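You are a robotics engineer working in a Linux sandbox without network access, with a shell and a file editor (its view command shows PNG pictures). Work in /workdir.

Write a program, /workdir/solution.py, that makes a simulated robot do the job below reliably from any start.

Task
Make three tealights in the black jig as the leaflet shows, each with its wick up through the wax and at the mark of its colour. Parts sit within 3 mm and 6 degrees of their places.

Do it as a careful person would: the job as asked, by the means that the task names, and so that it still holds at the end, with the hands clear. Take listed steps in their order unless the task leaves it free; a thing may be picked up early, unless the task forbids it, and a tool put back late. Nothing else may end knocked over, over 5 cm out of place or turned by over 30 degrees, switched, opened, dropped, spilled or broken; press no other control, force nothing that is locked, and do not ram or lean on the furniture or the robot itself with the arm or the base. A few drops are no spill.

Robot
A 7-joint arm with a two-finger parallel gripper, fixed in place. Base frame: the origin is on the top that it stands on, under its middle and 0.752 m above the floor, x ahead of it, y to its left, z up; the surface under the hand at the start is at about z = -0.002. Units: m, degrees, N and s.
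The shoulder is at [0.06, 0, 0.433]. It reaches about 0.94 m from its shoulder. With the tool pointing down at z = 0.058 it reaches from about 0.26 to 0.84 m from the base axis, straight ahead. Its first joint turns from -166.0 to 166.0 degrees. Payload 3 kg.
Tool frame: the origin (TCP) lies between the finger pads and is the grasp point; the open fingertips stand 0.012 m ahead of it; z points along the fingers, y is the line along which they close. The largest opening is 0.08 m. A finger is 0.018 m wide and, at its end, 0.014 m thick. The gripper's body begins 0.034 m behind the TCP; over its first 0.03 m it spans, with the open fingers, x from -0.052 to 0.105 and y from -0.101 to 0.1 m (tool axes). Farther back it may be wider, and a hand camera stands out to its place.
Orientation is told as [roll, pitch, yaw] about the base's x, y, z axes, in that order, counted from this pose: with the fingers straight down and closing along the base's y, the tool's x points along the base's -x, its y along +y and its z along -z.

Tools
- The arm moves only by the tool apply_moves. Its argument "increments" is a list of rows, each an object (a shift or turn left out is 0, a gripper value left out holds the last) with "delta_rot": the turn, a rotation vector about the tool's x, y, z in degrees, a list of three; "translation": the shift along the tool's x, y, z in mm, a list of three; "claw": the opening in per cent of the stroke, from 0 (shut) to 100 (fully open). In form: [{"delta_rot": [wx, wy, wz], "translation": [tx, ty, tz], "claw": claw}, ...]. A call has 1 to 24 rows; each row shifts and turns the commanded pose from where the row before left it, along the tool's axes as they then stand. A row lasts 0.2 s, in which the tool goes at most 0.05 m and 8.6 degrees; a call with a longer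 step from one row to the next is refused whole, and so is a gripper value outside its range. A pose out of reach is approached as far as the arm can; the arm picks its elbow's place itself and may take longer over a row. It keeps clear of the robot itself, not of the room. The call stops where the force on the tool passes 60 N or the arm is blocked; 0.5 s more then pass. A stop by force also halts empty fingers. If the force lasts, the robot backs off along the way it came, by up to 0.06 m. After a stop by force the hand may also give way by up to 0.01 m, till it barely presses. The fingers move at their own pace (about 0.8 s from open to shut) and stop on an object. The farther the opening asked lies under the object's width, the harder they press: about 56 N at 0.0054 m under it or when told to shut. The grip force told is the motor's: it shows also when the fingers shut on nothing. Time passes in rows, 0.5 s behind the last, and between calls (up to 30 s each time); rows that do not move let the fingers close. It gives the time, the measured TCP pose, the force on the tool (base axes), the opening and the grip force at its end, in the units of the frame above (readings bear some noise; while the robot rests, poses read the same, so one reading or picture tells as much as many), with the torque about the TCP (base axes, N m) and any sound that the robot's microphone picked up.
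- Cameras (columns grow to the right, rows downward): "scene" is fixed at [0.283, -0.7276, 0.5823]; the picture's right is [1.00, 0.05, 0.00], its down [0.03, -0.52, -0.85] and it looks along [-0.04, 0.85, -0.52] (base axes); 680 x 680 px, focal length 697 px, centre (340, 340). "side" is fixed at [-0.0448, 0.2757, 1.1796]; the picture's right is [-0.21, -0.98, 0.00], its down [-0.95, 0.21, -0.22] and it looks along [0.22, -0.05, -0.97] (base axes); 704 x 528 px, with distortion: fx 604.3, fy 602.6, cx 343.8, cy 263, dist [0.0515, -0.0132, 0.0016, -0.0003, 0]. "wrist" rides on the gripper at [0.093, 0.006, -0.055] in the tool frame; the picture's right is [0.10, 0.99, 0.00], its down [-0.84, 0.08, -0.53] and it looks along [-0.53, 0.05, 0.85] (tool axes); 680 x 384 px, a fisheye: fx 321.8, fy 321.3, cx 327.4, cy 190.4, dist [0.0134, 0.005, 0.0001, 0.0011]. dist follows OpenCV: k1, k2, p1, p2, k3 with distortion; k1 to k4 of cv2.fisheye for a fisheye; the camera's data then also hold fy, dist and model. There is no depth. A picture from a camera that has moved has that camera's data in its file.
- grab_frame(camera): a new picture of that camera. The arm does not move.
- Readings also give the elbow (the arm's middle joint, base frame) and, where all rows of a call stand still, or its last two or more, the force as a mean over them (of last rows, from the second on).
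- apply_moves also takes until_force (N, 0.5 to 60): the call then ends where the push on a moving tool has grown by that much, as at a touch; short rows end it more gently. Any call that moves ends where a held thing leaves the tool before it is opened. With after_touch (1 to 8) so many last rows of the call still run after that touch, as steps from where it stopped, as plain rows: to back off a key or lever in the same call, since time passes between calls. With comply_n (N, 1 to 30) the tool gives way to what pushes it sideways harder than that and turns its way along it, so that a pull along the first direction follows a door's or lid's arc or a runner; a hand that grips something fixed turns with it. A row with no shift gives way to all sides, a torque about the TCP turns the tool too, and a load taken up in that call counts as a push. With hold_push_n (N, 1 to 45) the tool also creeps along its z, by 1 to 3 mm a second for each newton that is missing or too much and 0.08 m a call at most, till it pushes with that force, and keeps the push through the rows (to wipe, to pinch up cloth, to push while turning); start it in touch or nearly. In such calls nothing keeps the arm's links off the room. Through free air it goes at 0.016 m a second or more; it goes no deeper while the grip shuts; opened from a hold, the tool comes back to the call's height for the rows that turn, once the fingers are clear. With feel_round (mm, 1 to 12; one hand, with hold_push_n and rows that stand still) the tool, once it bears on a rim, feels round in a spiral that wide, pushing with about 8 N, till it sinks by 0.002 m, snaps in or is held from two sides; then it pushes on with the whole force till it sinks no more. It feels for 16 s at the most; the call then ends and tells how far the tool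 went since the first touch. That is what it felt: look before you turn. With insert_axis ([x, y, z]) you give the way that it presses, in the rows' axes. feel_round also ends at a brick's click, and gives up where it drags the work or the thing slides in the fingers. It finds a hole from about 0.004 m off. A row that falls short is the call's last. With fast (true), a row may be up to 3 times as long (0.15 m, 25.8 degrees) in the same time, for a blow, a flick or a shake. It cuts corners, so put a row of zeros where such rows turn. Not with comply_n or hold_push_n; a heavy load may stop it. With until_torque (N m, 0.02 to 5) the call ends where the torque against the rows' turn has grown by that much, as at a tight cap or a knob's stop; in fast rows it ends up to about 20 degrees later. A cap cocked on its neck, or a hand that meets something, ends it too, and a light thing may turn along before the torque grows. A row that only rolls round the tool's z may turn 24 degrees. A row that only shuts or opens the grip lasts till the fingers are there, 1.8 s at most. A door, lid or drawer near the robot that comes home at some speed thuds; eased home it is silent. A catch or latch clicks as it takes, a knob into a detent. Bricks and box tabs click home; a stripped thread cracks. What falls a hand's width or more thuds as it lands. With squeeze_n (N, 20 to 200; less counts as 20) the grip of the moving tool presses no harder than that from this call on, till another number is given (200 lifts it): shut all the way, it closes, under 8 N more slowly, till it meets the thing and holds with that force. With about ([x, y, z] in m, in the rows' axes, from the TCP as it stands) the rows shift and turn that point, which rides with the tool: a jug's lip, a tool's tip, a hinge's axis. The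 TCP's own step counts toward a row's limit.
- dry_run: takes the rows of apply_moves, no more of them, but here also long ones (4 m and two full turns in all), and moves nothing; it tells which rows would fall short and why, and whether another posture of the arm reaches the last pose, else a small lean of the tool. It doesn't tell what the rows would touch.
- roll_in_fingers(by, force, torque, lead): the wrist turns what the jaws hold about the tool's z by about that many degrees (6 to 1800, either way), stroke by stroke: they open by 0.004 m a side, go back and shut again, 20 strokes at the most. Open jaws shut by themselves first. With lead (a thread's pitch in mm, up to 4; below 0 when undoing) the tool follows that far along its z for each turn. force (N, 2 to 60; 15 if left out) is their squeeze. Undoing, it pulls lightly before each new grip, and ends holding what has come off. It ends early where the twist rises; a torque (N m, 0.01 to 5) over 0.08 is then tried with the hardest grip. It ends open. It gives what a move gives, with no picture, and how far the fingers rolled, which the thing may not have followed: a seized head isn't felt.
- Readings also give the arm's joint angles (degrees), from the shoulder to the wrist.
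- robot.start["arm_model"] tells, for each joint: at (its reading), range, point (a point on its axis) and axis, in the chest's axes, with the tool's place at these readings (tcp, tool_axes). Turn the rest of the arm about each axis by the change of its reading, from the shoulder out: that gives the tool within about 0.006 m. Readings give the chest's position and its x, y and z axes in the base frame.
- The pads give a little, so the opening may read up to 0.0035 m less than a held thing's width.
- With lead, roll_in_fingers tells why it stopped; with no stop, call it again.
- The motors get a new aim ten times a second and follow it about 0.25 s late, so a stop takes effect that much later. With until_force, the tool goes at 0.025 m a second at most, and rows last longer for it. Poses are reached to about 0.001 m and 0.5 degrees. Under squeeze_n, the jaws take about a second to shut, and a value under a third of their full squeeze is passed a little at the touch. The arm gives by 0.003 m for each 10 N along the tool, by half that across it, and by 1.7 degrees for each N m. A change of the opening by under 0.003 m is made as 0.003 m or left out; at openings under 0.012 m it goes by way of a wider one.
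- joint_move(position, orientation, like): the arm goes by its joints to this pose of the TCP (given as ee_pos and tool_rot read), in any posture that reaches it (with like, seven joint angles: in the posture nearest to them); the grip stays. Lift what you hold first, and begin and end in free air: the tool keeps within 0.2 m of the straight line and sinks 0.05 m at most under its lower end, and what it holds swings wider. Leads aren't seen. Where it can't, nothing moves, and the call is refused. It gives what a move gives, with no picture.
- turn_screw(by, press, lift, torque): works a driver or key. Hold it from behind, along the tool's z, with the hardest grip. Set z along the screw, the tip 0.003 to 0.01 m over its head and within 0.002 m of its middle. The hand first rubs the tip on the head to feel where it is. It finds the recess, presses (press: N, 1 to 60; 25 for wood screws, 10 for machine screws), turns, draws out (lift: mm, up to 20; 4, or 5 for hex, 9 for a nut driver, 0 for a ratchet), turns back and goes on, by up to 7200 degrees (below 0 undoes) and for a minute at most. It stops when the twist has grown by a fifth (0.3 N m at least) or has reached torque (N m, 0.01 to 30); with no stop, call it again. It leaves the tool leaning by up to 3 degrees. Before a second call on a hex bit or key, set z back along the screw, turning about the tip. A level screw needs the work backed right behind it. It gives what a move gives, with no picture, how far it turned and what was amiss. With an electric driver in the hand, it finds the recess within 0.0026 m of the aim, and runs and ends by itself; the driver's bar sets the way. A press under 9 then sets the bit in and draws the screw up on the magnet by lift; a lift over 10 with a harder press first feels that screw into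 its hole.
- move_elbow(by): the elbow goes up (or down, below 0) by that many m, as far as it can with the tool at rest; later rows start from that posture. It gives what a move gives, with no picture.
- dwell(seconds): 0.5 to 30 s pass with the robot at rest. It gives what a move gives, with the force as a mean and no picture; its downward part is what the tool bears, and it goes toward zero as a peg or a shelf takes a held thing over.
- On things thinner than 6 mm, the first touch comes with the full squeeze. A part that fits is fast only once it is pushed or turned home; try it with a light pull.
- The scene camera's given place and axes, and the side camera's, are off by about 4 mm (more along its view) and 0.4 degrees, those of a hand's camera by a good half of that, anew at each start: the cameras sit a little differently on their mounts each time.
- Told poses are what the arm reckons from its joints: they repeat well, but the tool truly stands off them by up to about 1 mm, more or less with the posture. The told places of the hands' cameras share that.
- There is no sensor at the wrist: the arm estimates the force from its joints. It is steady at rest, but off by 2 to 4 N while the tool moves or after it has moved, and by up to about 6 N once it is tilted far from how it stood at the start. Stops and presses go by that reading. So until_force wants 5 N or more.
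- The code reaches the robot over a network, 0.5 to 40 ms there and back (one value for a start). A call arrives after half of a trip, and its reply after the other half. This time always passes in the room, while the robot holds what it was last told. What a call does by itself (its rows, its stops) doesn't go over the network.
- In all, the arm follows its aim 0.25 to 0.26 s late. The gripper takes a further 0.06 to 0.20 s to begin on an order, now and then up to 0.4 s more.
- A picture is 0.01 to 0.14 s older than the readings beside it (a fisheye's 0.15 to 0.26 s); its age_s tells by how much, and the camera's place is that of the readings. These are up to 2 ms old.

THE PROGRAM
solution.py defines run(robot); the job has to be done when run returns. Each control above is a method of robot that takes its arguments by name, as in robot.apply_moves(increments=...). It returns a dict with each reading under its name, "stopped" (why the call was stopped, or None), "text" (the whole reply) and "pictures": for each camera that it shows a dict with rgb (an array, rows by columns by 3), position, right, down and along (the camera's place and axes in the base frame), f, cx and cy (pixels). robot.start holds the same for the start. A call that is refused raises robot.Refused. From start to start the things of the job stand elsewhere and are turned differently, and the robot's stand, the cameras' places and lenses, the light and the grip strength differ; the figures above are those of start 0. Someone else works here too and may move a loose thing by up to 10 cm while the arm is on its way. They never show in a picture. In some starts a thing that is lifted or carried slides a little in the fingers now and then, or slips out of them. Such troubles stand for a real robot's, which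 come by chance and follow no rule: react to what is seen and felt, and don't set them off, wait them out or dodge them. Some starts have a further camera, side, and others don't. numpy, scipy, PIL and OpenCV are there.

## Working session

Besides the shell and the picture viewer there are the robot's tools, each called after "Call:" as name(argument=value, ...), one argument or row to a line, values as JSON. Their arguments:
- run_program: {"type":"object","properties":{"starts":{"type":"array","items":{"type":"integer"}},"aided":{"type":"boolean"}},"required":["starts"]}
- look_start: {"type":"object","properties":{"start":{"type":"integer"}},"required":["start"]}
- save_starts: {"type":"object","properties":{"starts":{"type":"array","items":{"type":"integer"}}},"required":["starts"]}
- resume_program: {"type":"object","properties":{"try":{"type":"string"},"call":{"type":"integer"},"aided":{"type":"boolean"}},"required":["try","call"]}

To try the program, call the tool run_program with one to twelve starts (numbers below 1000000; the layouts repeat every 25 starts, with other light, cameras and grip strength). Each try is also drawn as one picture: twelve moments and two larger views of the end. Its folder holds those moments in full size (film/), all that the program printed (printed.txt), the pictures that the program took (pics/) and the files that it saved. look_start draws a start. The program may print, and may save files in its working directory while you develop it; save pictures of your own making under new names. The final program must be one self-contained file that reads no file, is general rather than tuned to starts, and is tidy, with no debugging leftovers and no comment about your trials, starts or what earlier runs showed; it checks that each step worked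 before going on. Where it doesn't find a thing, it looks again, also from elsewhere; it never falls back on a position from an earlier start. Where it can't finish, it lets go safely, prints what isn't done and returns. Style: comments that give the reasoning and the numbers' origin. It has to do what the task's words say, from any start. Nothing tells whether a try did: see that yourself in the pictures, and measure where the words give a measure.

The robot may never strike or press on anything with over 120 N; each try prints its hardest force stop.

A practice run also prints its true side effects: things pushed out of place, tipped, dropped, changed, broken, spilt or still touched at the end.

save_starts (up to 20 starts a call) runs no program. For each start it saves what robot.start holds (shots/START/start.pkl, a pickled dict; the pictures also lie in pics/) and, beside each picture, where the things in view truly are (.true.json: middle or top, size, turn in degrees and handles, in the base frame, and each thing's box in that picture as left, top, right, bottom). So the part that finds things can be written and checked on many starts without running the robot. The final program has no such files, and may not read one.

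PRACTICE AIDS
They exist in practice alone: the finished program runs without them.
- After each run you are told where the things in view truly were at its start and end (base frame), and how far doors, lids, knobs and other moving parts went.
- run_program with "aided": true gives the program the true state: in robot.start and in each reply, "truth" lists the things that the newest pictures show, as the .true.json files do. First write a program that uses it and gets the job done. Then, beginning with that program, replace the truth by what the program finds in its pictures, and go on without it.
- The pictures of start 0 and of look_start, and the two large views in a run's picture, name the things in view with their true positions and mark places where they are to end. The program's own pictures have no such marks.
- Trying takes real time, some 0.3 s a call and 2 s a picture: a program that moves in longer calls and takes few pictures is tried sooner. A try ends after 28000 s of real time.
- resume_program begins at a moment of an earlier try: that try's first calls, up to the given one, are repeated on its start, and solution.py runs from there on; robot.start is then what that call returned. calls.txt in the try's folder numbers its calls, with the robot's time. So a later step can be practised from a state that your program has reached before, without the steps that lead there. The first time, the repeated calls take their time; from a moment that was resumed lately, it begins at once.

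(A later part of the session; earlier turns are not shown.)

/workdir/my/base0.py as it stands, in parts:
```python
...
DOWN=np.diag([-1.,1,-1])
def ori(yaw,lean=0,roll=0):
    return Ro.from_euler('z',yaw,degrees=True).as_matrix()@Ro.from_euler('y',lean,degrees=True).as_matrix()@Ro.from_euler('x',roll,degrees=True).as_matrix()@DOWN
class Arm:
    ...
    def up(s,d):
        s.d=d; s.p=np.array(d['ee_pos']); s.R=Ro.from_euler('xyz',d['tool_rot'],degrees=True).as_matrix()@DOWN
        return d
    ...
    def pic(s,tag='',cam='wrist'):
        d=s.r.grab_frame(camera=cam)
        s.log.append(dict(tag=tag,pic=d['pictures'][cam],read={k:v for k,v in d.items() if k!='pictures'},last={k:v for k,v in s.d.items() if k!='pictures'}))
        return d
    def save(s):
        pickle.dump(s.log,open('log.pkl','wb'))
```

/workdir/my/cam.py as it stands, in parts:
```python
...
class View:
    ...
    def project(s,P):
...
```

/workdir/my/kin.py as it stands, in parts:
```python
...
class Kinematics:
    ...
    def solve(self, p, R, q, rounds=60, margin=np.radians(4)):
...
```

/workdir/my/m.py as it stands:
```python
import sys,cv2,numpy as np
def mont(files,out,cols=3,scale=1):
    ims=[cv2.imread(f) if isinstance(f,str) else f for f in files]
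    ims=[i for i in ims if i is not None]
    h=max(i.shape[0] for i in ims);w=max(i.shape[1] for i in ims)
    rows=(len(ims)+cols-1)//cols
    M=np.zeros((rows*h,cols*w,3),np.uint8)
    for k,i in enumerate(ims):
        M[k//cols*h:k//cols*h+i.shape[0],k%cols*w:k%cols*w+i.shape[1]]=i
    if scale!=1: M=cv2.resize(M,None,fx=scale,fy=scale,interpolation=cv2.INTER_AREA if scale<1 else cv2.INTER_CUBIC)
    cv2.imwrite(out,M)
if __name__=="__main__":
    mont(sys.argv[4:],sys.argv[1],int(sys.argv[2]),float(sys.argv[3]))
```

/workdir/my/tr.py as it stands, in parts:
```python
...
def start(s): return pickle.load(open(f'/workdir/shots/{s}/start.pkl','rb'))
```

View /workdir/runs/004_start3/film.png

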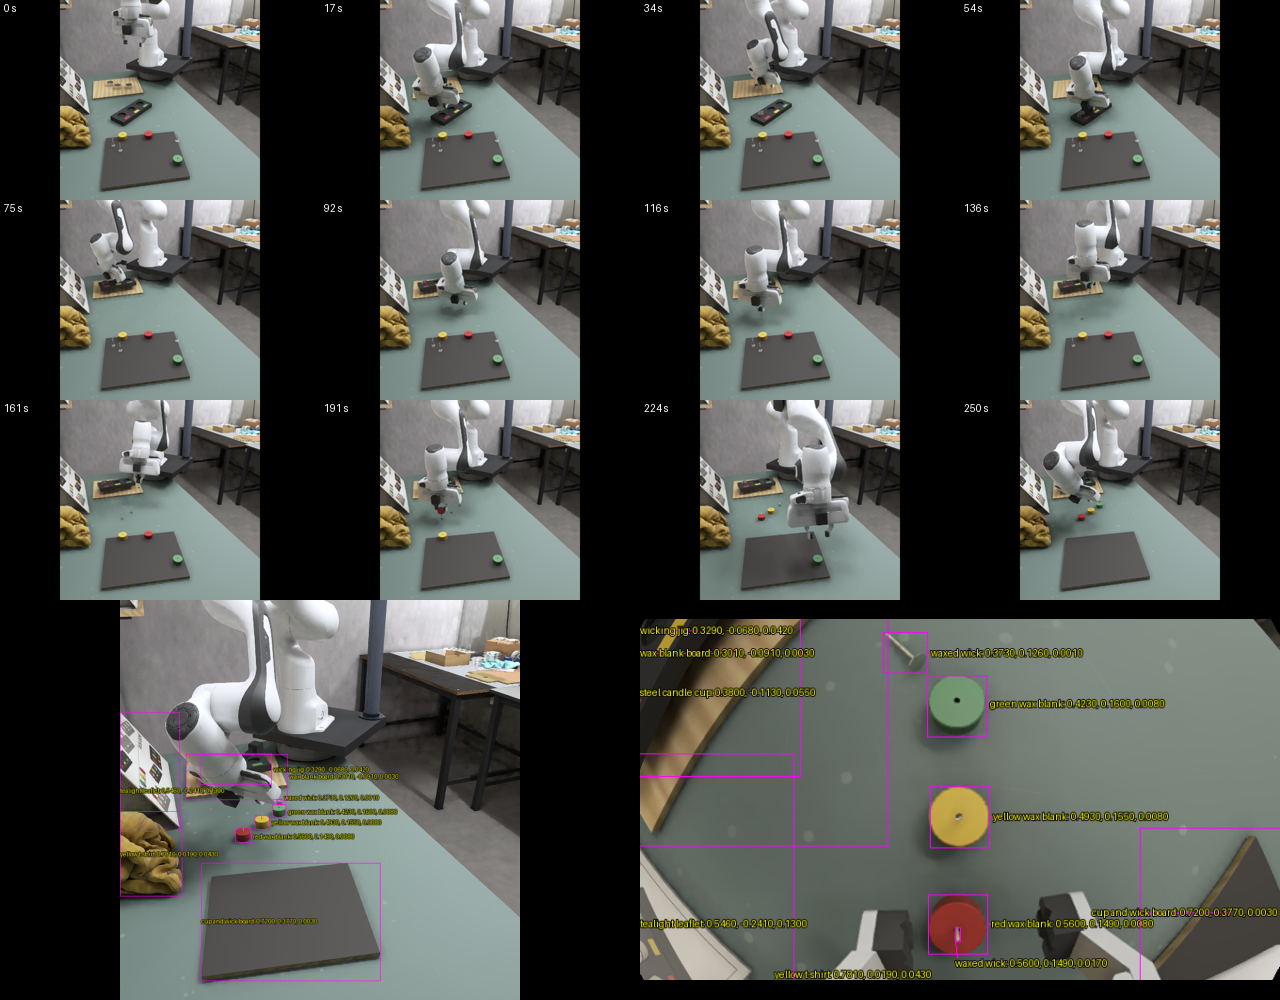

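```bash
cd /workdir; cat > my/t2.py <<'E'
import sys;sys.path.insert(0,'my')
from m import *;from cam import *;from tr import *;from base0 import *
np.set_printoptions(linewidth=200,suppress=True)
L=pickle.load(open('runs/004_start3/log.pkl','rb'))
X=[];W=[]
for l in L:
    R=Ro.from_euler('xyz',l['last']['tool_rot'],degrees=True).as_matrix()@DOWN
    v=View(l['pic']); X.append(R.T@(v.o-l['last']['ee_pos'])); W.append(R.T@v.R)
print(np.mean(X,0)*1000,np.std(X,0)*1000, np.std([Ro.from_matrix(w@W[0].T).as_rotvec(degrees=True) for w in W],0))
for k in range(0,10): print(k,L[k]['tag'],L[k]['last']['clock'],[(t['centre'],t['tilt']) for t in L[k]['read']['truth'] if 'candle' in t['name'] or 'jig' in t['name']])
mont([L[k]['pic']['rgb'][...,::-1] for k in [1,3,4,5,7,21,22,23,30,47,53,54]],'my/a.png',3,.9)
E
python3 my/t2.py
```

```text
[ 92.69694771  -3.76963003 -53.51046735] [0.17138526 0.15051342 0.199701  ] [0.03188139 0.02808007 0.03006699]
0 pre 7.0 [([0.493, 0.163, 0.01], 0), ([0.309, -0.138, 0.02], 0), ([0.28, -0.014, 0.02], 0), ([0.319, -0.07, 0.02], 0)]
1 grip 11.6 [([0.493, 0.163, 0.01], 0), ([0.31, -0.139, 0.02], 0), ([0.28, -0.014, 0.02], 0), ([0.319, -0.07, 0.02], 0)]
2 lift 13.7 [([0.493, 0.163, 0.01], 0), ([0.31, -0.138, 0.12], 0), ([0.28, -0.014, 0.02], 0), ([0.319, -0.07, 0.02], 0)]
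3 over 17.9 [([0.493, 0.163, 0.01], 0), ([0.56, 0.149, 0.069], 0), ([0.28, -0.014, 0.02], 0), ([0.319, -0.07, 0.02], 0)]
4 near 19.0 [([0.493, 0.163, 0.01], 0), ([0.56, 0.149, 0.038], 0), ([0.28, -0.014, 0.02], 0), ([0.319, -0.07, 0.02], 0)]
5 in 20.6 [([0.494, 0.163, 0.01], 0), ([0.56, 0.149, 0.023], 0), ([0.28, -0.014, 0.02], 0), ([0.319, -0.07, 0.02], 0)]
6 after 23.5 [([0.494, 0.163, 0.01], 0), ([0.56, 0.149, 0.023], 0), ([0.28, -0.014, 0.02], 0), ([0.319, -0.07, 0.02], 0)]
7 pre 30.8 [([0.494, 0.163, 0.01], 0), ([0.56, 0.149, 0.023], 0), ([0.235, -0.081, 0.02], 0), ([0.319, -0.07, 0.02], 0)]
8 grip 36.9 [([0.494, 0.163, 0.01], 0), ([0.56, 0.149, 0.023], 0), ([0.235, -0.081, 0.02], 0), ([0.319, -0.07, 0.02], 0)]
9 lift 38.8 [([0.494, 0.163, 0.01], 0), ([0.56, 0.149, 0.023], 0), ([0.235, -0.081, 0.02], 0), ([0.319, -0.07, 0.02], 0)]
```

View /workdir/my/a.png

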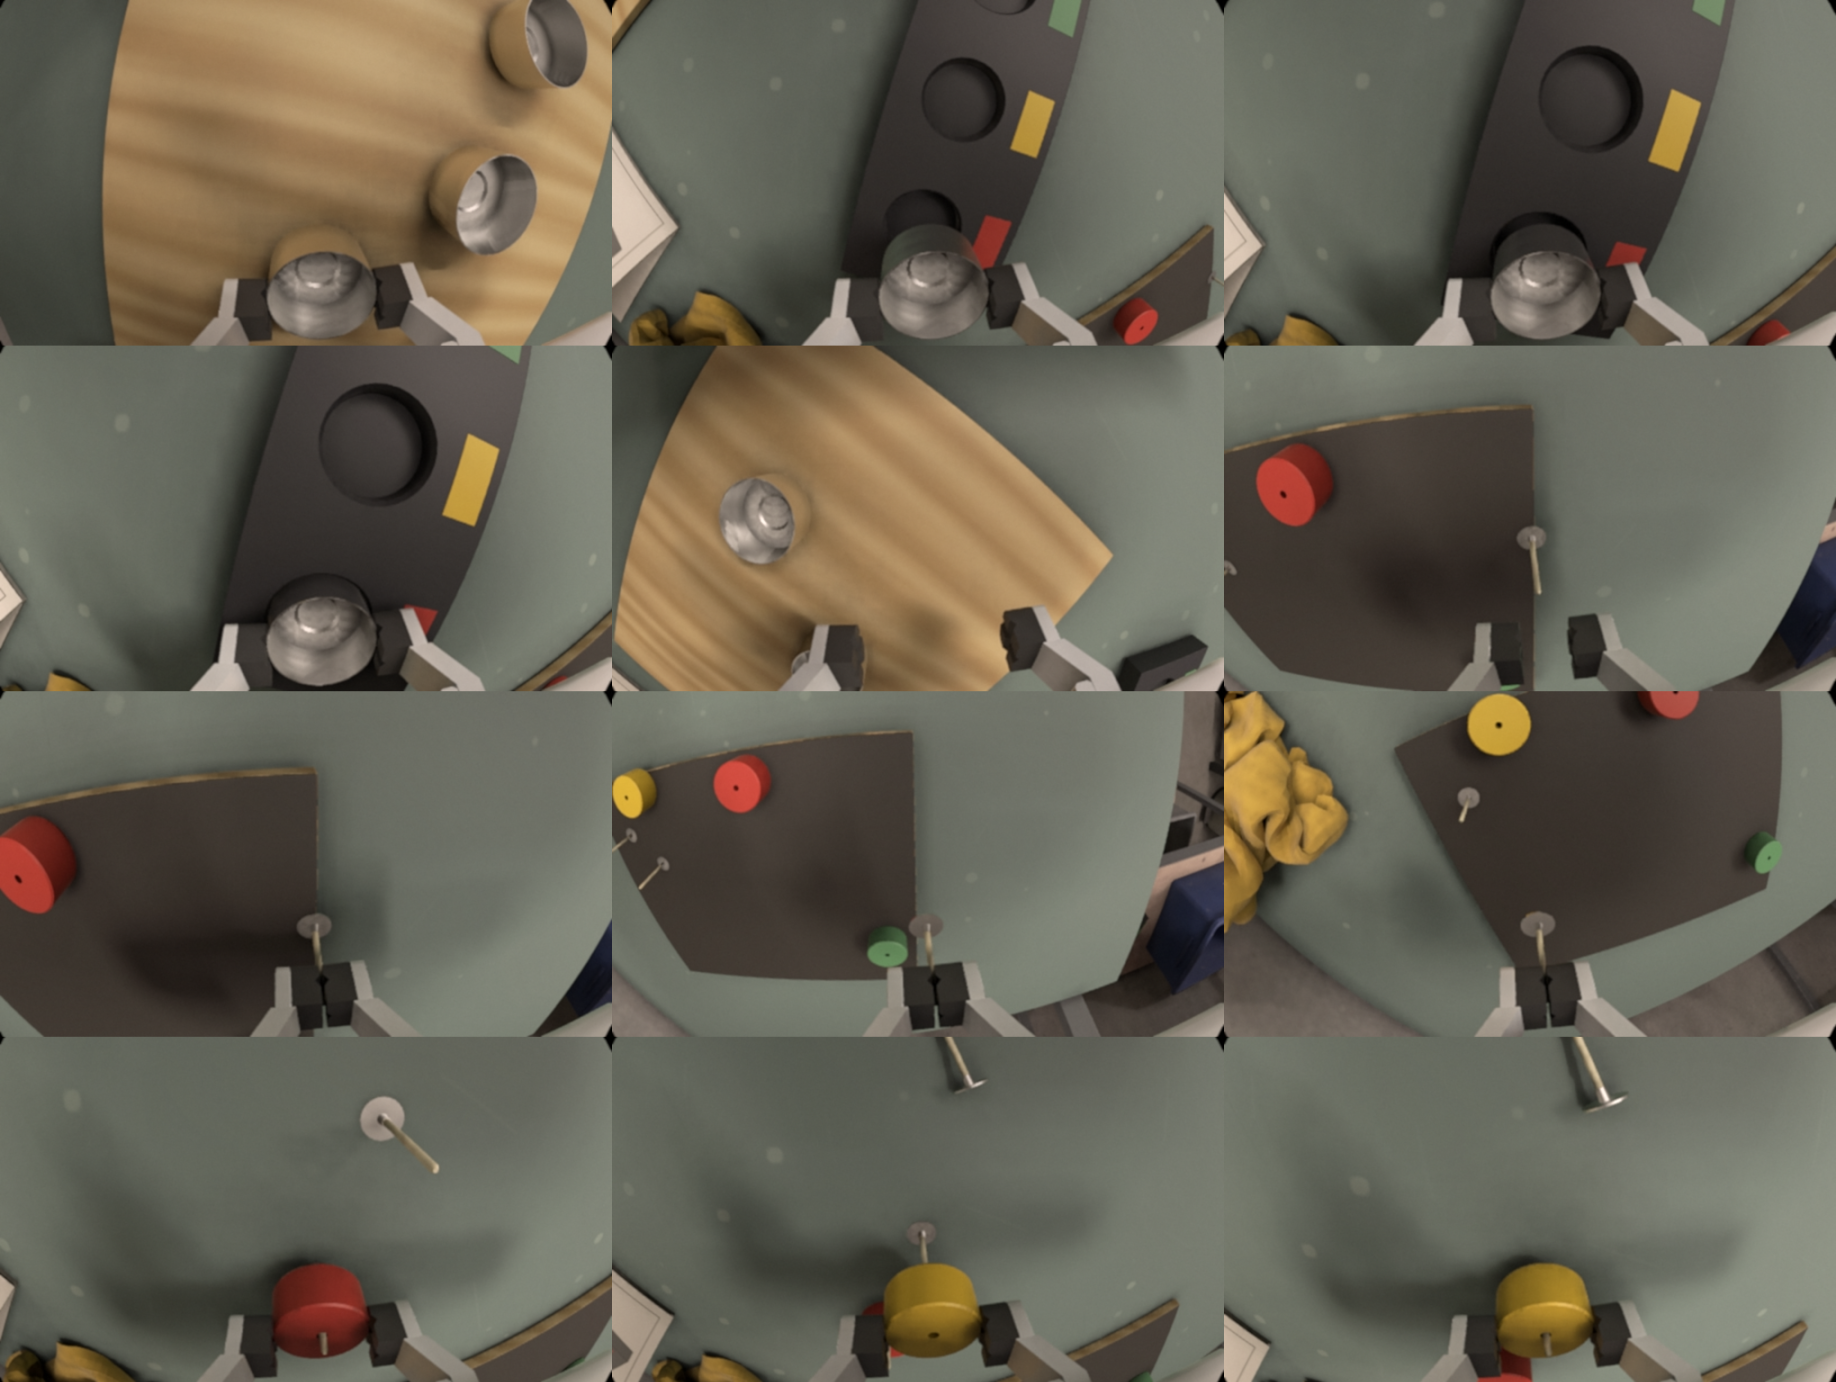

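```bash
cd /workdir; cat my/base0.py my/kin.py my/cam.py > solution.py; cat >> solution.py <<'E'
def run(robot):
    a=Arm(robot); K=Kinematics(robot.start)
    T=robot.start['truth']
    v=View(robot.start['pictures']['wrist']); co=a.R.T@(v.o-a.p); cR=a.R.T@v.R
    pitch=np.degrees(np.arctan2(-cR[0,2],cR[2,2]))
    def look(az,r,z,out,tag):
        R=ori(az,pitch-out); p=np.array([.06+r*np.cos(np.radians(az)),r*np.sin(np.radians(az)),z])-R@co
        q,ok=K.solve(p,R,np.radians([[az,0,0,130,0,60,0.]]))
        try: d=a.up(robot.joint_move(position=list(map(float,p)),orientation=list(Ro.from_matrix(R@DOWN).as_euler('xyz',degrees=True)),like=list(np.degrees(q[0]))))
        except robot.Refused as e: print(az,e); return
        if d['stopped']: print(az,d['stopped'])
        a.pic(tag)
    az0=np.degrees(np.arctan2(a.p[1],a.p[0]-.06))
    k0=int(round(az0/22))
    P=np.array([t['centre'] for t in T if any(n in t['name'] for n in ['candle','waxed','blank'])])-[.06,0,0]
    A=np.degrees(np.arctan2(P[:,1],P[:,0]));r=np.hypot(P[:,0],P[:,1])
    lo=max(-6,int(np.floor((A.min()-35)/22)));hi=min(5,int(np.ceil((A.max()+35)/22)))
    for k in list(range(k0,lo-1,-1))+list(range(k0+1,hi+1)): look(k*22,.25,.42,17,'r1')
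    if r.max()>.5:
        m=np.median(A[r>.45])
        for k in [20,6,-8]: look(m+k,.5,.34,22,'r2')
    a.save()
E
```

```text
(no output)
```

Call:
run_program(
  starts=[0,1,2,6,10,16,21],
  aided=true,
)

```text
start 0: the program ran to its end; ended at 21 s after 26 calls; force stops 0; side effects: none; picture: runs/005_start0/film.png
truly, at the start (base frame, m): wicking jig middle [0.264, 0.207, 0.011], turned 163.0 degrees; steel candle cup middle [0.251, 0.623, 0.021], turned 148.0 degrees; waxed wick middle [0.133, 0.401, 0.019], turned 68.0 degrees; red wax blank middle [0.391, 0.435, 0.019], turned -86.0 degrees; steel candle cup middle [0.437, -0.058, 0.021], turned -163.0 degrees; waxed wick middle [0.296, 0.585, 0.029], turned 73.0 degrees; yellow wax blank middle [0.225, -0.101, 0.019], turned -10.0 degrees; steel candle cup middle [0.323, -0.194, 0.021], turned 44.0 degrees; waxed wick middle [0.382, 0.487, 0.029], turned -120.0 degrees; green wax blank middle [0.391, 0.652, 0.019], turned -132.0 degrees; tealight leaflet middle [0.581, -0.1, 0.13], turned -87.0 degrees; wax blank board middle [0.312, -0.077, 0.003], turned -84.0 degrees
truly, at the end (base frame, m): wicking jig middle [0.264, 0.207, 0.011], turned 163.0 degrees; steel candle cup middle [0.251, 0.623, 0.021], turned 148.0 degrees; waxed wick middle [0.133, 0.401, 0.019], turned 68.0 degrees; red wax blank middle [0.391, 0.435, 0.019], turned -86.0 degrees; steel candle cup middle [0.437, -0.058, 0.021], turned -163.0 degrees; waxed wick middle [0.296, 0.585, 0.029], turned 73.0 degrees; yellow wax blank middle [0.225, -0.101, 0.019], turned -10.0 degrees; steel candle cup middle [0.323, -0.194, 0.021], turned 44.0 degrees; waxed wick middle [0.382, 0.487, 0.029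], turned -120.0 degrees; green wax blank middle [0.391, 0.652, 0.019], turned -132.0 degrees; cup and wick board middle [0.314, 0.537, 0.003], turned -86.0 degrees; yellow t-shirt middle [0.57, 0.302, 0.043], its own corners (two of the hem, then the upper outer ends) [[0.472, 0.341, -0.001], [0.503, 0.324, -0.001], [0.474, 0.26, 0.028], [0.475, 0.274, 0.001]], the middle of its top edge [0.629, 0.282, 0.076], 12% lying open; mould half middle [0.601, 0.663, 0.05], turned 106.0 degrees

start 1: the program ran to its end; ended at 20 s after 22 calls; force stops 0; side effects: none; picture: runs/005_start1/film.png
truly, at the start (base frame, m): wicking jig middle [0.43, 0.297, 0.012], turned -30.0 degrees; steel candle cup middle [0.541, 0.449, 0.023], turned -154.0 degrees; waxed wick middle [0.506, 0.487, 0.02], turned -46.0 degrees; red wax blank middle [0.774, 0.361, 0.021], turned 104.0 degrees; steel candle cup middle [0.687, 0.558, 0.023], turned 7.0 degrees; waxed wick middle [0.687, 0.383, 0.031], turned 76.0 degrees; yellow wax blank middle [0.294, 0.065, 0.021], turned -1.0 degrees; steel candle cup middle [0.349, 0.127, 0.023], turned 86.0 degrees; waxed wick middle [0.658, 0.317, 0.031], turned -24.0 degrees; green wax blank middle [0.252, -0.061, 0.021], turned -91.0 degrees; mould half middle [0.193, 0.412, 0.05], turned 105.0 degrees; cup and wick board middle [0.686, 0.458, 0.005], turned -133.0 degrees; wax blank board middle [0.326, 0.022, 0.005], turned -129.0 degrees
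truly, at the end (base frame, m): wicking jig middle [0.43, 0.297, 0.012], turned -30.0 degrees; steel candle cup middle [0.541, 0.449, 0.023], turned -154.0 degrees; waxed wick middle [0.506, 0.487, 0.02], turned -46.0 degrees; red wax blank middle [0.774, 0.361, 0.021], turned 104.0 degrees; steel candle cup middle [0.687, 0.558, 0.023], turned 7.0 degrees; waxed wick middle [0.687, 0.383, 0.031], turned 76.0 degrees; yellow wax blank middle [0.294, 0.065, 0.021], turned -1.0 degrees; steel candle cup middle [0.349, 0.127, 0.023], turned 86.0 degrees; waxed wick middle [0.658, 0.317, 0.031], turned -24.0 degrees; green wax blank middle [0.252, -0.061, 0.021], turned -91.0 degrees; yellow t-shirt middle [0.738, 0.114, 0.045], its own corners (two of the hem, then the upper outer ends) [[0.689, 0.208, 0.001], [0.702, 0.175, 0.001], [0.638, 0.145, 0.03], [0.648, 0.154, 0.004]], the middle of its top edge [0.77, 0.06, 0.078], 12% lying open; cup and wick board middle [0.686, 0.458, 0.005], turned -133.0 degrees; wax blank board middle [0.326, 0.022, 0.005], turned -129.0 degrees

start 2: the program ran to its end; ended at 17 s after 20 calls; force stops 0; side effects: none; picture: runs/005_start2/film.png
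truly, at the start (base frame, m): wicking jig middle [0.199, 0.465, 0.009], turned 34.0 degrees; steel candle cup middle [0.324, 0.21, 0.018], turned 26.0 degrees; waxed wick middle [0.109, 0.65, 0.026], turned -88.0 degrees; red wax blank middle [0.241, 0.683, 0.017], turned -45.0 degrees; steel candle cup middle [0.13, 0.817, 0.018], turned -86.0 degrees; waxed wick middle [0.243, 0.807, 0.026], turned -69.0 degrees; yellow wax blank middle [0.317, 0.287, 0.014], turned -7.0 degrees; steel candle cup middle [0.319, 0.581, 0.008], turned 96.0 degrees; waxed wick middle [0.304, 0.698, 0.026], turned 73.0 degrees; green wax blank middle [0.147, 0.269, 0.012], turned 94.0 degrees; tealight leaflet middle [0.551, 0.098, 0.129], turned -88.0 degrees; yellow t-shirt middle [0.536, 0.499, 0.042], its own corners (two of the hem, then the upper outer ends) [[0.437, 0.537, -0.002], [0.469, 0.52, -0.002], [0.441, 0.455, 0.027], [0.442, 0.469, 0.001]], the middle of its top edge [0.595, 0.48, 0.075], 12% lying open; wax blank board middle [0.298, 0.147, 0.002], turned -88.0 degrees
truly, at the end (base frame, m): wicking jig middle [0.199, 0.465, 0.009], turned 34.0 degrees; steel candle cup middle [0.324, 0.21, 0.018], turned 26.0 degrees; waxed wick middle [0.109, 0.65, 0.026], turned -88.0 degrees; red wax blank middle [0.241, 0.683, 0.017], turned -45.0 degrees; steel candle cup middle [0.13, 0.817, 0.018], turned -86.0 degrees; waxed wick middle [0.243, 0.807, 0.026], turned -69.0 degrees; yellow wax blank middle [0.317, 0.287, 0.014], turned -7.0 degrees; steel candle cup middle [0.319, 0.581, 0.008], turned 96.0 degrees; waxed wick middle [0.304, 0.698, 0.026], turned 73.0 degrees; green wax blank middle [0.147, 0.269, 0.012], turned 94.0 degrees; cup and wick board middle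 [0.187, 0.716, 0.002], turned -82.0 degrees; yellow t-shirt middle [0.536, 0.499, 0.042], its own corners (two of the hem, then the upper outer ends) [[0.437, 0.537, -0.002], [0.469, 0.52, -0.002], [0.441, 0.455, 0.027], [0.442, 0.469, 0.001]], the middle of its top edge [0.595, 0.48, 0.075], 12% lying open; mould half middle [-0.065, 0.649, 0.044], turned 28.0 degrees

start 6: the program ran to its end; ended at 17 s after 20 calls; force stops 0; side effects: none; picture: runs/005_start6/film.png
truly, at the start (base frame, m): wicking jig middle [0.291, 0.458, 0.007], turned -26.0 degrees; steel candle cup middle [0.211, 0.781, 0.018], turned 21.0 degrees; waxed wick middle [0.189, 0.677, 0.025], turned 41.0 degrees; red wax blank middle [0.28, 0.301, 0.016], turned -78.0 degrees; steel candle cup middle [0.32, 0.627, 0.018], turned 132.0 degrees; waxed wick middle [0.29, 0.742, 0.025], turned 131.0 degrees; yellow wax blank middle [0.367, 0.111, 0.016], turned -95.0 degrees; steel candle cup middle [0.456, 0.593, 0.014], turned 157.0 degrees; waxed wick middle [0.381, 0.639, 0.025], turned 16.0 degrees; green wax blank middle [0.213, 0.143, 0.016], turned 47.0 degrees; wax blank board middle [0.291, 0.193, 0.001], turned -101.0 degrees; tealight leaflet middle [0.552, 0.09, 0.128], turned -95.0 degrees; yellow t-shirt middle [0.589, 0.49, 0.041], its own corners (two of the hem, then the upper outer ends) [[0.496, 0.54, -0.003], [0.525, 0.519, -0.003], [0.489, 0.459, 0.026], [0.492, 0.472, -0.001]], the middle of its top edge [0.646, 0.463, 0.074], 12% lying open
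truly, at the end (base frame, m): wicking jig middle [0.291, 0.458, 0.007], turned -26.0 degrees; steel candle cup middle [0.211, 0.781, 0.018], turned 21.0 degrees; waxed wick middle [0.189, 0.677, 0.025], turned 41.0 degrees; red wax blank middle [0.28, 0.301, 0.016], turned -78.0 degrees; steel candle cup middle [0.32, 0.627, 0.018], turned 132.0 degrees; waxed wick middle [0.29, 0.742, 0.025], turned 131.0 degrees; yellow wax blank middle [0.367, 0.111, 0.016], turned -95.0 degrees; steel candle cup middle [0.456, 0.593, 0.014], turned 157.0 degrees; waxed wick middle [0.381, 0.639, 0.025], turned 16.0 degrees; green wax blank middle [0.213, 0.143, 0.016], turned 47.0 degrees; yellow t-shirt middle [0.589, 0.49, 0.041], its own corners (two of the hem, then the upper outer ends) [[0.496, 0.54, -0.003], [0.525, 0.519, -0.003], [0.489, 0.459, 0.026], [0.492, 0.472, -0.001]], the middle of its top edge [0.646, 0.463, 0.074], 12% lying open; cup and wick board middle [0.323, 0.74, 0.001], turned -91.0 degrees; wax blank board middle [0.291, 0.193, 0.001], turned -101.0 degrees; mould half middle [0.03, 0.695, 0.044], turned -102.0 degrees

start 10: the program ran to its end; ended at 20 s after 22 calls; force stops 0; side effects: none; picture: runs/005_start10/film.png
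truly, at the start (base frame, m): wicking jig middle [0.332, 0.312, 0.01], turned -118.0 degrees; steel candle cup middle [0.198, 0.018, 0.02], turned 58.0 degrees; waxed wick middle [0.262, 0.497, 0.017], turned -125.0 degrees; red wax blank middle [0.249, 0.763, 0.018], turned 96.0 degrees; steel candle cup middle [0.31, 0.482, 0.017], turned -125.0 degrees; waxed wick middle [0.373, 0.592, 0.027], turned 28.0 degrees; yellow wax blank middle [0.374, 0.699, 0.018], turned -67.0 degrees; steel candle cup middle [0.33, 0.024, 0.02], turned 100.0 degrees; waxed wick middle [0.424, 0.537, 0.027], turned -98.0 degrees; green wax blank middle [0.3, 0.161, 0.018], turned -22.0 degrees; cup and wick board middle [0.32, 0.624, 0.003], turned -114.0 degrees; yellow t-shirt middle [0.574, 0.365, 0.043], its own corners (two of the hem, then the upper outer ends) [[0.482, 0.419, -0.001], [0.511, 0.397, -0.001], [0.473, 0.338, 0.028], [0.476, 0.351, 0.001]], the middle of its top edge [0.63, 0.337, 0.076], 12% lying open
truly, at the end (base frame, m): wicking jig middle [0.332, 0.312, 0.01], turned -118.0 degrees; steel candle cup middle [0.198, 0.018, 0.02], turned 58.0 degrees; waxed wick middle [0.262, 0.497, 0.017], turned -125.0 degrees; red wax blank middle [0.249, 0.763, 0.018], turned 96.0 degrees; steel candle cup middle [0.31, 0.482, 0.017], turned -125.0 degrees; waxed wick middle [0.373, 0.592, 0.027], turned 28.0 degrees; yellow wax blank middle [0.374, 0.699, 0.018], turned -67.0 degrees; steel candle cup middle [0.33, 0.024, 0.02], turned 100.0 degrees; waxed wick middle [0.424, 0.537, 0.027], turned -98.0 degrees; green wax blank middle [0.3, 0.161, 0.018], turned -22.0 degrees; cup and wick board middle [0.32, 0.624, 0.003], turned -114.0 degrees; yellow t-shirt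 middle [0.574, 0.365, 0.043], its own corners (two of the hem, then the upper outer ends) [[0.482, 0.419, -0.001], [0.511, 0.397, -0.001], [0.473, 0.338, 0.028], [0.476, 0.351, 0.001]], the middle of its top edge [0.63, 0.337, 0.076], 12% lying open

start 16: the program ran to its end; ended at 24 s after 26 calls; force stops 0; side effects: none; picture: runs/005_start16/film.png
truly, at the start (base frame, m): wicking jig middle [0.183, -0.221, 0.008], turned 133.0 degrees; steel candle cup middle [0.352, 0.06, 0.019], turned -81.0 degrees; waxed wick middle [0.27, 0.063, 0.016], turned 82.0 degrees; red wax blank middle [-0.082, -0.312, 0.017], turned -169.0 degrees; steel candle cup middle [0.146, -0.337, 0.019], turned 102.0 degrees; waxed wick middle [0.477, 0.039, 0.026], turned -158.0 degrees; yellow wax blank middle [0.562, -0.042, 0.017], turned -77.0 degrees; steel candle cup middle [0.404, -0.049, 0.019], turned -87.0 degrees; waxed wick middle [0.428, -0.132, 0.026], turned -87.0 degrees; green wax blank middle [-0.06, -0.445, 0.017], turned -112.0 degrees; yellow t-shirt middle [0.461, -0.347, 0.042], its own corners (two of the hem, then the upper outer ends) [[0.425, -0.247, -0.002], [0.433, -0.282, -0.002], [0.366, -0.303, 0.027], [0.377, -0.295, 0.0]], the middle of its top edge [0.485, -0.405, 0.075], 12% lying open; cup and wick board middle [0.459, -0.015, 0.002], turned -139.0 degrees; tealight leaflet middle [0.136, -0.623, 0.129], turned -135.0 degrees; wax blank board middle [-0.007, -0.348, 0.002], turned -130.0 degrees
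truly, at the end (base frame, m): wicking jig middle [0.183, -0.221, 0.008], turned 133.0 degrees; steel candle cup middle [0.352, 0.06, 0.019], turned -81.0 degrees; waxed wick middle [0.27, 0.063, 0.016], turned 82.0 degrees; red wax blank middle [-0.082, -0.312, 0.017], turned -169.0 degrees; steel candle cup middle [0.146, -0.337, 0.019], turned 102.0 degrees; waxed wick middle [0.477, 0.039, 0.026], turned -158.0 degrees; yellow wax blank middle [0.562, -0.042, 0.017], turned -77.0 degrees; steel candle cup middle [0.404, -0.049, 0.019], turned -87.0 degrees; waxed wick middle [0.428, -0.132, 0.026], turned -87.0 degrees; green wax blank middle [-0.06, -0.445, 0.017], turned -112.0 degrees; yellow t-shirt middle [0.461, -0.347, 0.042], its own corners (two of the hem, then the upper outer ends) [[0.425, -0.247, -0.002], [0.433, -0.282, -0.002], [0.366, -0.303, 0.027], [0.377, -0.295, 0.0]], the middle of its top edge [0.485, -0.405, 0.075], 12% lying open; mould half middle [0.766, -0.13, 0.047], turned 157.0 degrees; cup and wick board middle [0.459, -0.015, 0.002], turned -139.0 degrees
-34.93705258153441 the arm was blocked (hand on something outside); the commanded pose is now the measured one
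-48.93705258153441 the arm was blocked; the commanded pose is now the measured one
-62.93705258153441 the arm was blocked (hand on something outside); the commanded pose is now the measured one

start 21: the program ran to its end; ended at 18 s after 20 calls; force stops 0; side effects: none; picture: runs/005_start21/film.png
truly, at the start (base frame, m): wicking jig middle [0.394, 0.358, 0.008], turned -28.0 degrees; steel candle cup middle [0.287, 0.549, 0.017], turned 92.0 degrees; waxed wick middle [0.221, 0.67, -0.001], turned 85.0 degrees; red wax blank middle [0.337, 0.227, 0.016], turned 56.0 degrees; steel candle cup middle [0.288, 0.247, 0.017], turned 20.0 degrees; waxed wick middle [0.365, 0.633, 0.026], turned 56.0 degrees; yellow wax blank middle [0.406, 0.727, 0.016], turned 32.0 degrees; steel candle cup middle [0.46, 0.719, 0.017], turned 155.0 degrees; waxed wick middle [0.446, 0.548, 0.026], turned 161.0 degrees; green wax blank middle [0.403, 0.174, 0.016], turned -141.0 degrees; mould half middle [0.142, 0.46, 0.048], turned 99.0 degrees; wax blank board middle [0.317, 0.122, 0.0], turned -101.0 degrees
truly, at the end (base frame, m): wicking jig middle [0.394, 0.358, 0.008], turned -28.0 degrees; steel candle cup middle [0.287, 0.549, 0.017], turned 92.0 degrees; waxed wick middle [0.221, 0.67, -0.001], turned 85.0 degrees; red wax blank middle [0.337, 0.227, 0.016], turned 56.0 degrees; steel candle cup middle [0.288, 0.247, 0.017], turned 20.0 degrees; waxed wick middle [0.365, 0.633, 0.026], turned 56.0 degrees; yellow wax blank middle [0.406, 0.727, 0.016], turned 32.0 degrees; steel candle cup middle [0.46, 0.719, 0.017], turned 155.0 degrees; waxed wick middle [0.446, 0.548, 0.026], turned 161.0 degrees; green wax blank middle [0.403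, 0.174, 0.016], turned -141.0 degrees; cup and wick board middle [0.398, 0.646, 0.0], turned -103.0 degrees; mould half middle [0.142, 0.46, 0.048], turned 99.0 degrees; yellow t-shirt middle [0.637, 0.412, 0.04], its own corners (two of the hem, then the upper outer ends) [[0.545, 0.464, -0.004], [0.574, 0.443, -0.004], [0.536, 0.383, 0.025], [0.539, 0.397, -0.002]], the middle of its top edge [0.693, 0.384, 0.073], 12% lying open; wax blank board middle [0.317, 0.122, 0.0], turned -101.0 degrees
```

```bash
cd /workdir; ls runs; df -h . | tail -1
```

```text
003_start0
004_start3
005_start0
005_start1
005_start10
005_start16
005_start2
005_start21
005_start6
/dev/vda        252G  1.8G   80G   3% /
```

```bash
cd /workdir; cat > my/t3.py <<'E'
import sys;sys.path.insert(0,'my')
from m import *;from cam import *;from tr import *;from base0 import *
ims=[]
for s in [1,2,10,16,21,6]:
    L=pickle.load(open(f'runs/005_start{s}/log.pkl','rb'))
    res=.002
    y0=-.7 if s==16 else -.3
    X,Y=np.meshgrid(np.arange(-.25,1.0,res),np.arange(y0+1.3,y0,-res));P=np.stack([X,Y,X*0+.01],-1)
    best=np.full(X.shape,9.);M=np.zeros(X.shape+(3,),np.uint8)
    for l in L:
        if l['tag']!='r1':continue
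        v=View(l['pic']);uv=v.project(P).astype(np.float32)
        d=np.linalg.norm(P-v.o,axis=-1)+9*((uv[...,0]<20)|(uv[...,0]>660)|(uv[...,1]<1)|(uv[...,1]>382))
        im=cv2.remap(v.rgb,uv[...,0],uv[...,1],cv2.INTER_CUBIC)[...,::-1]
        m=d<best;M[m]=im[m];best[m]=d[m]
    ims.append(M)
mont(ims,'my/a.png',3)
E
python3 my/t3.py
```

```text
(no output)
```

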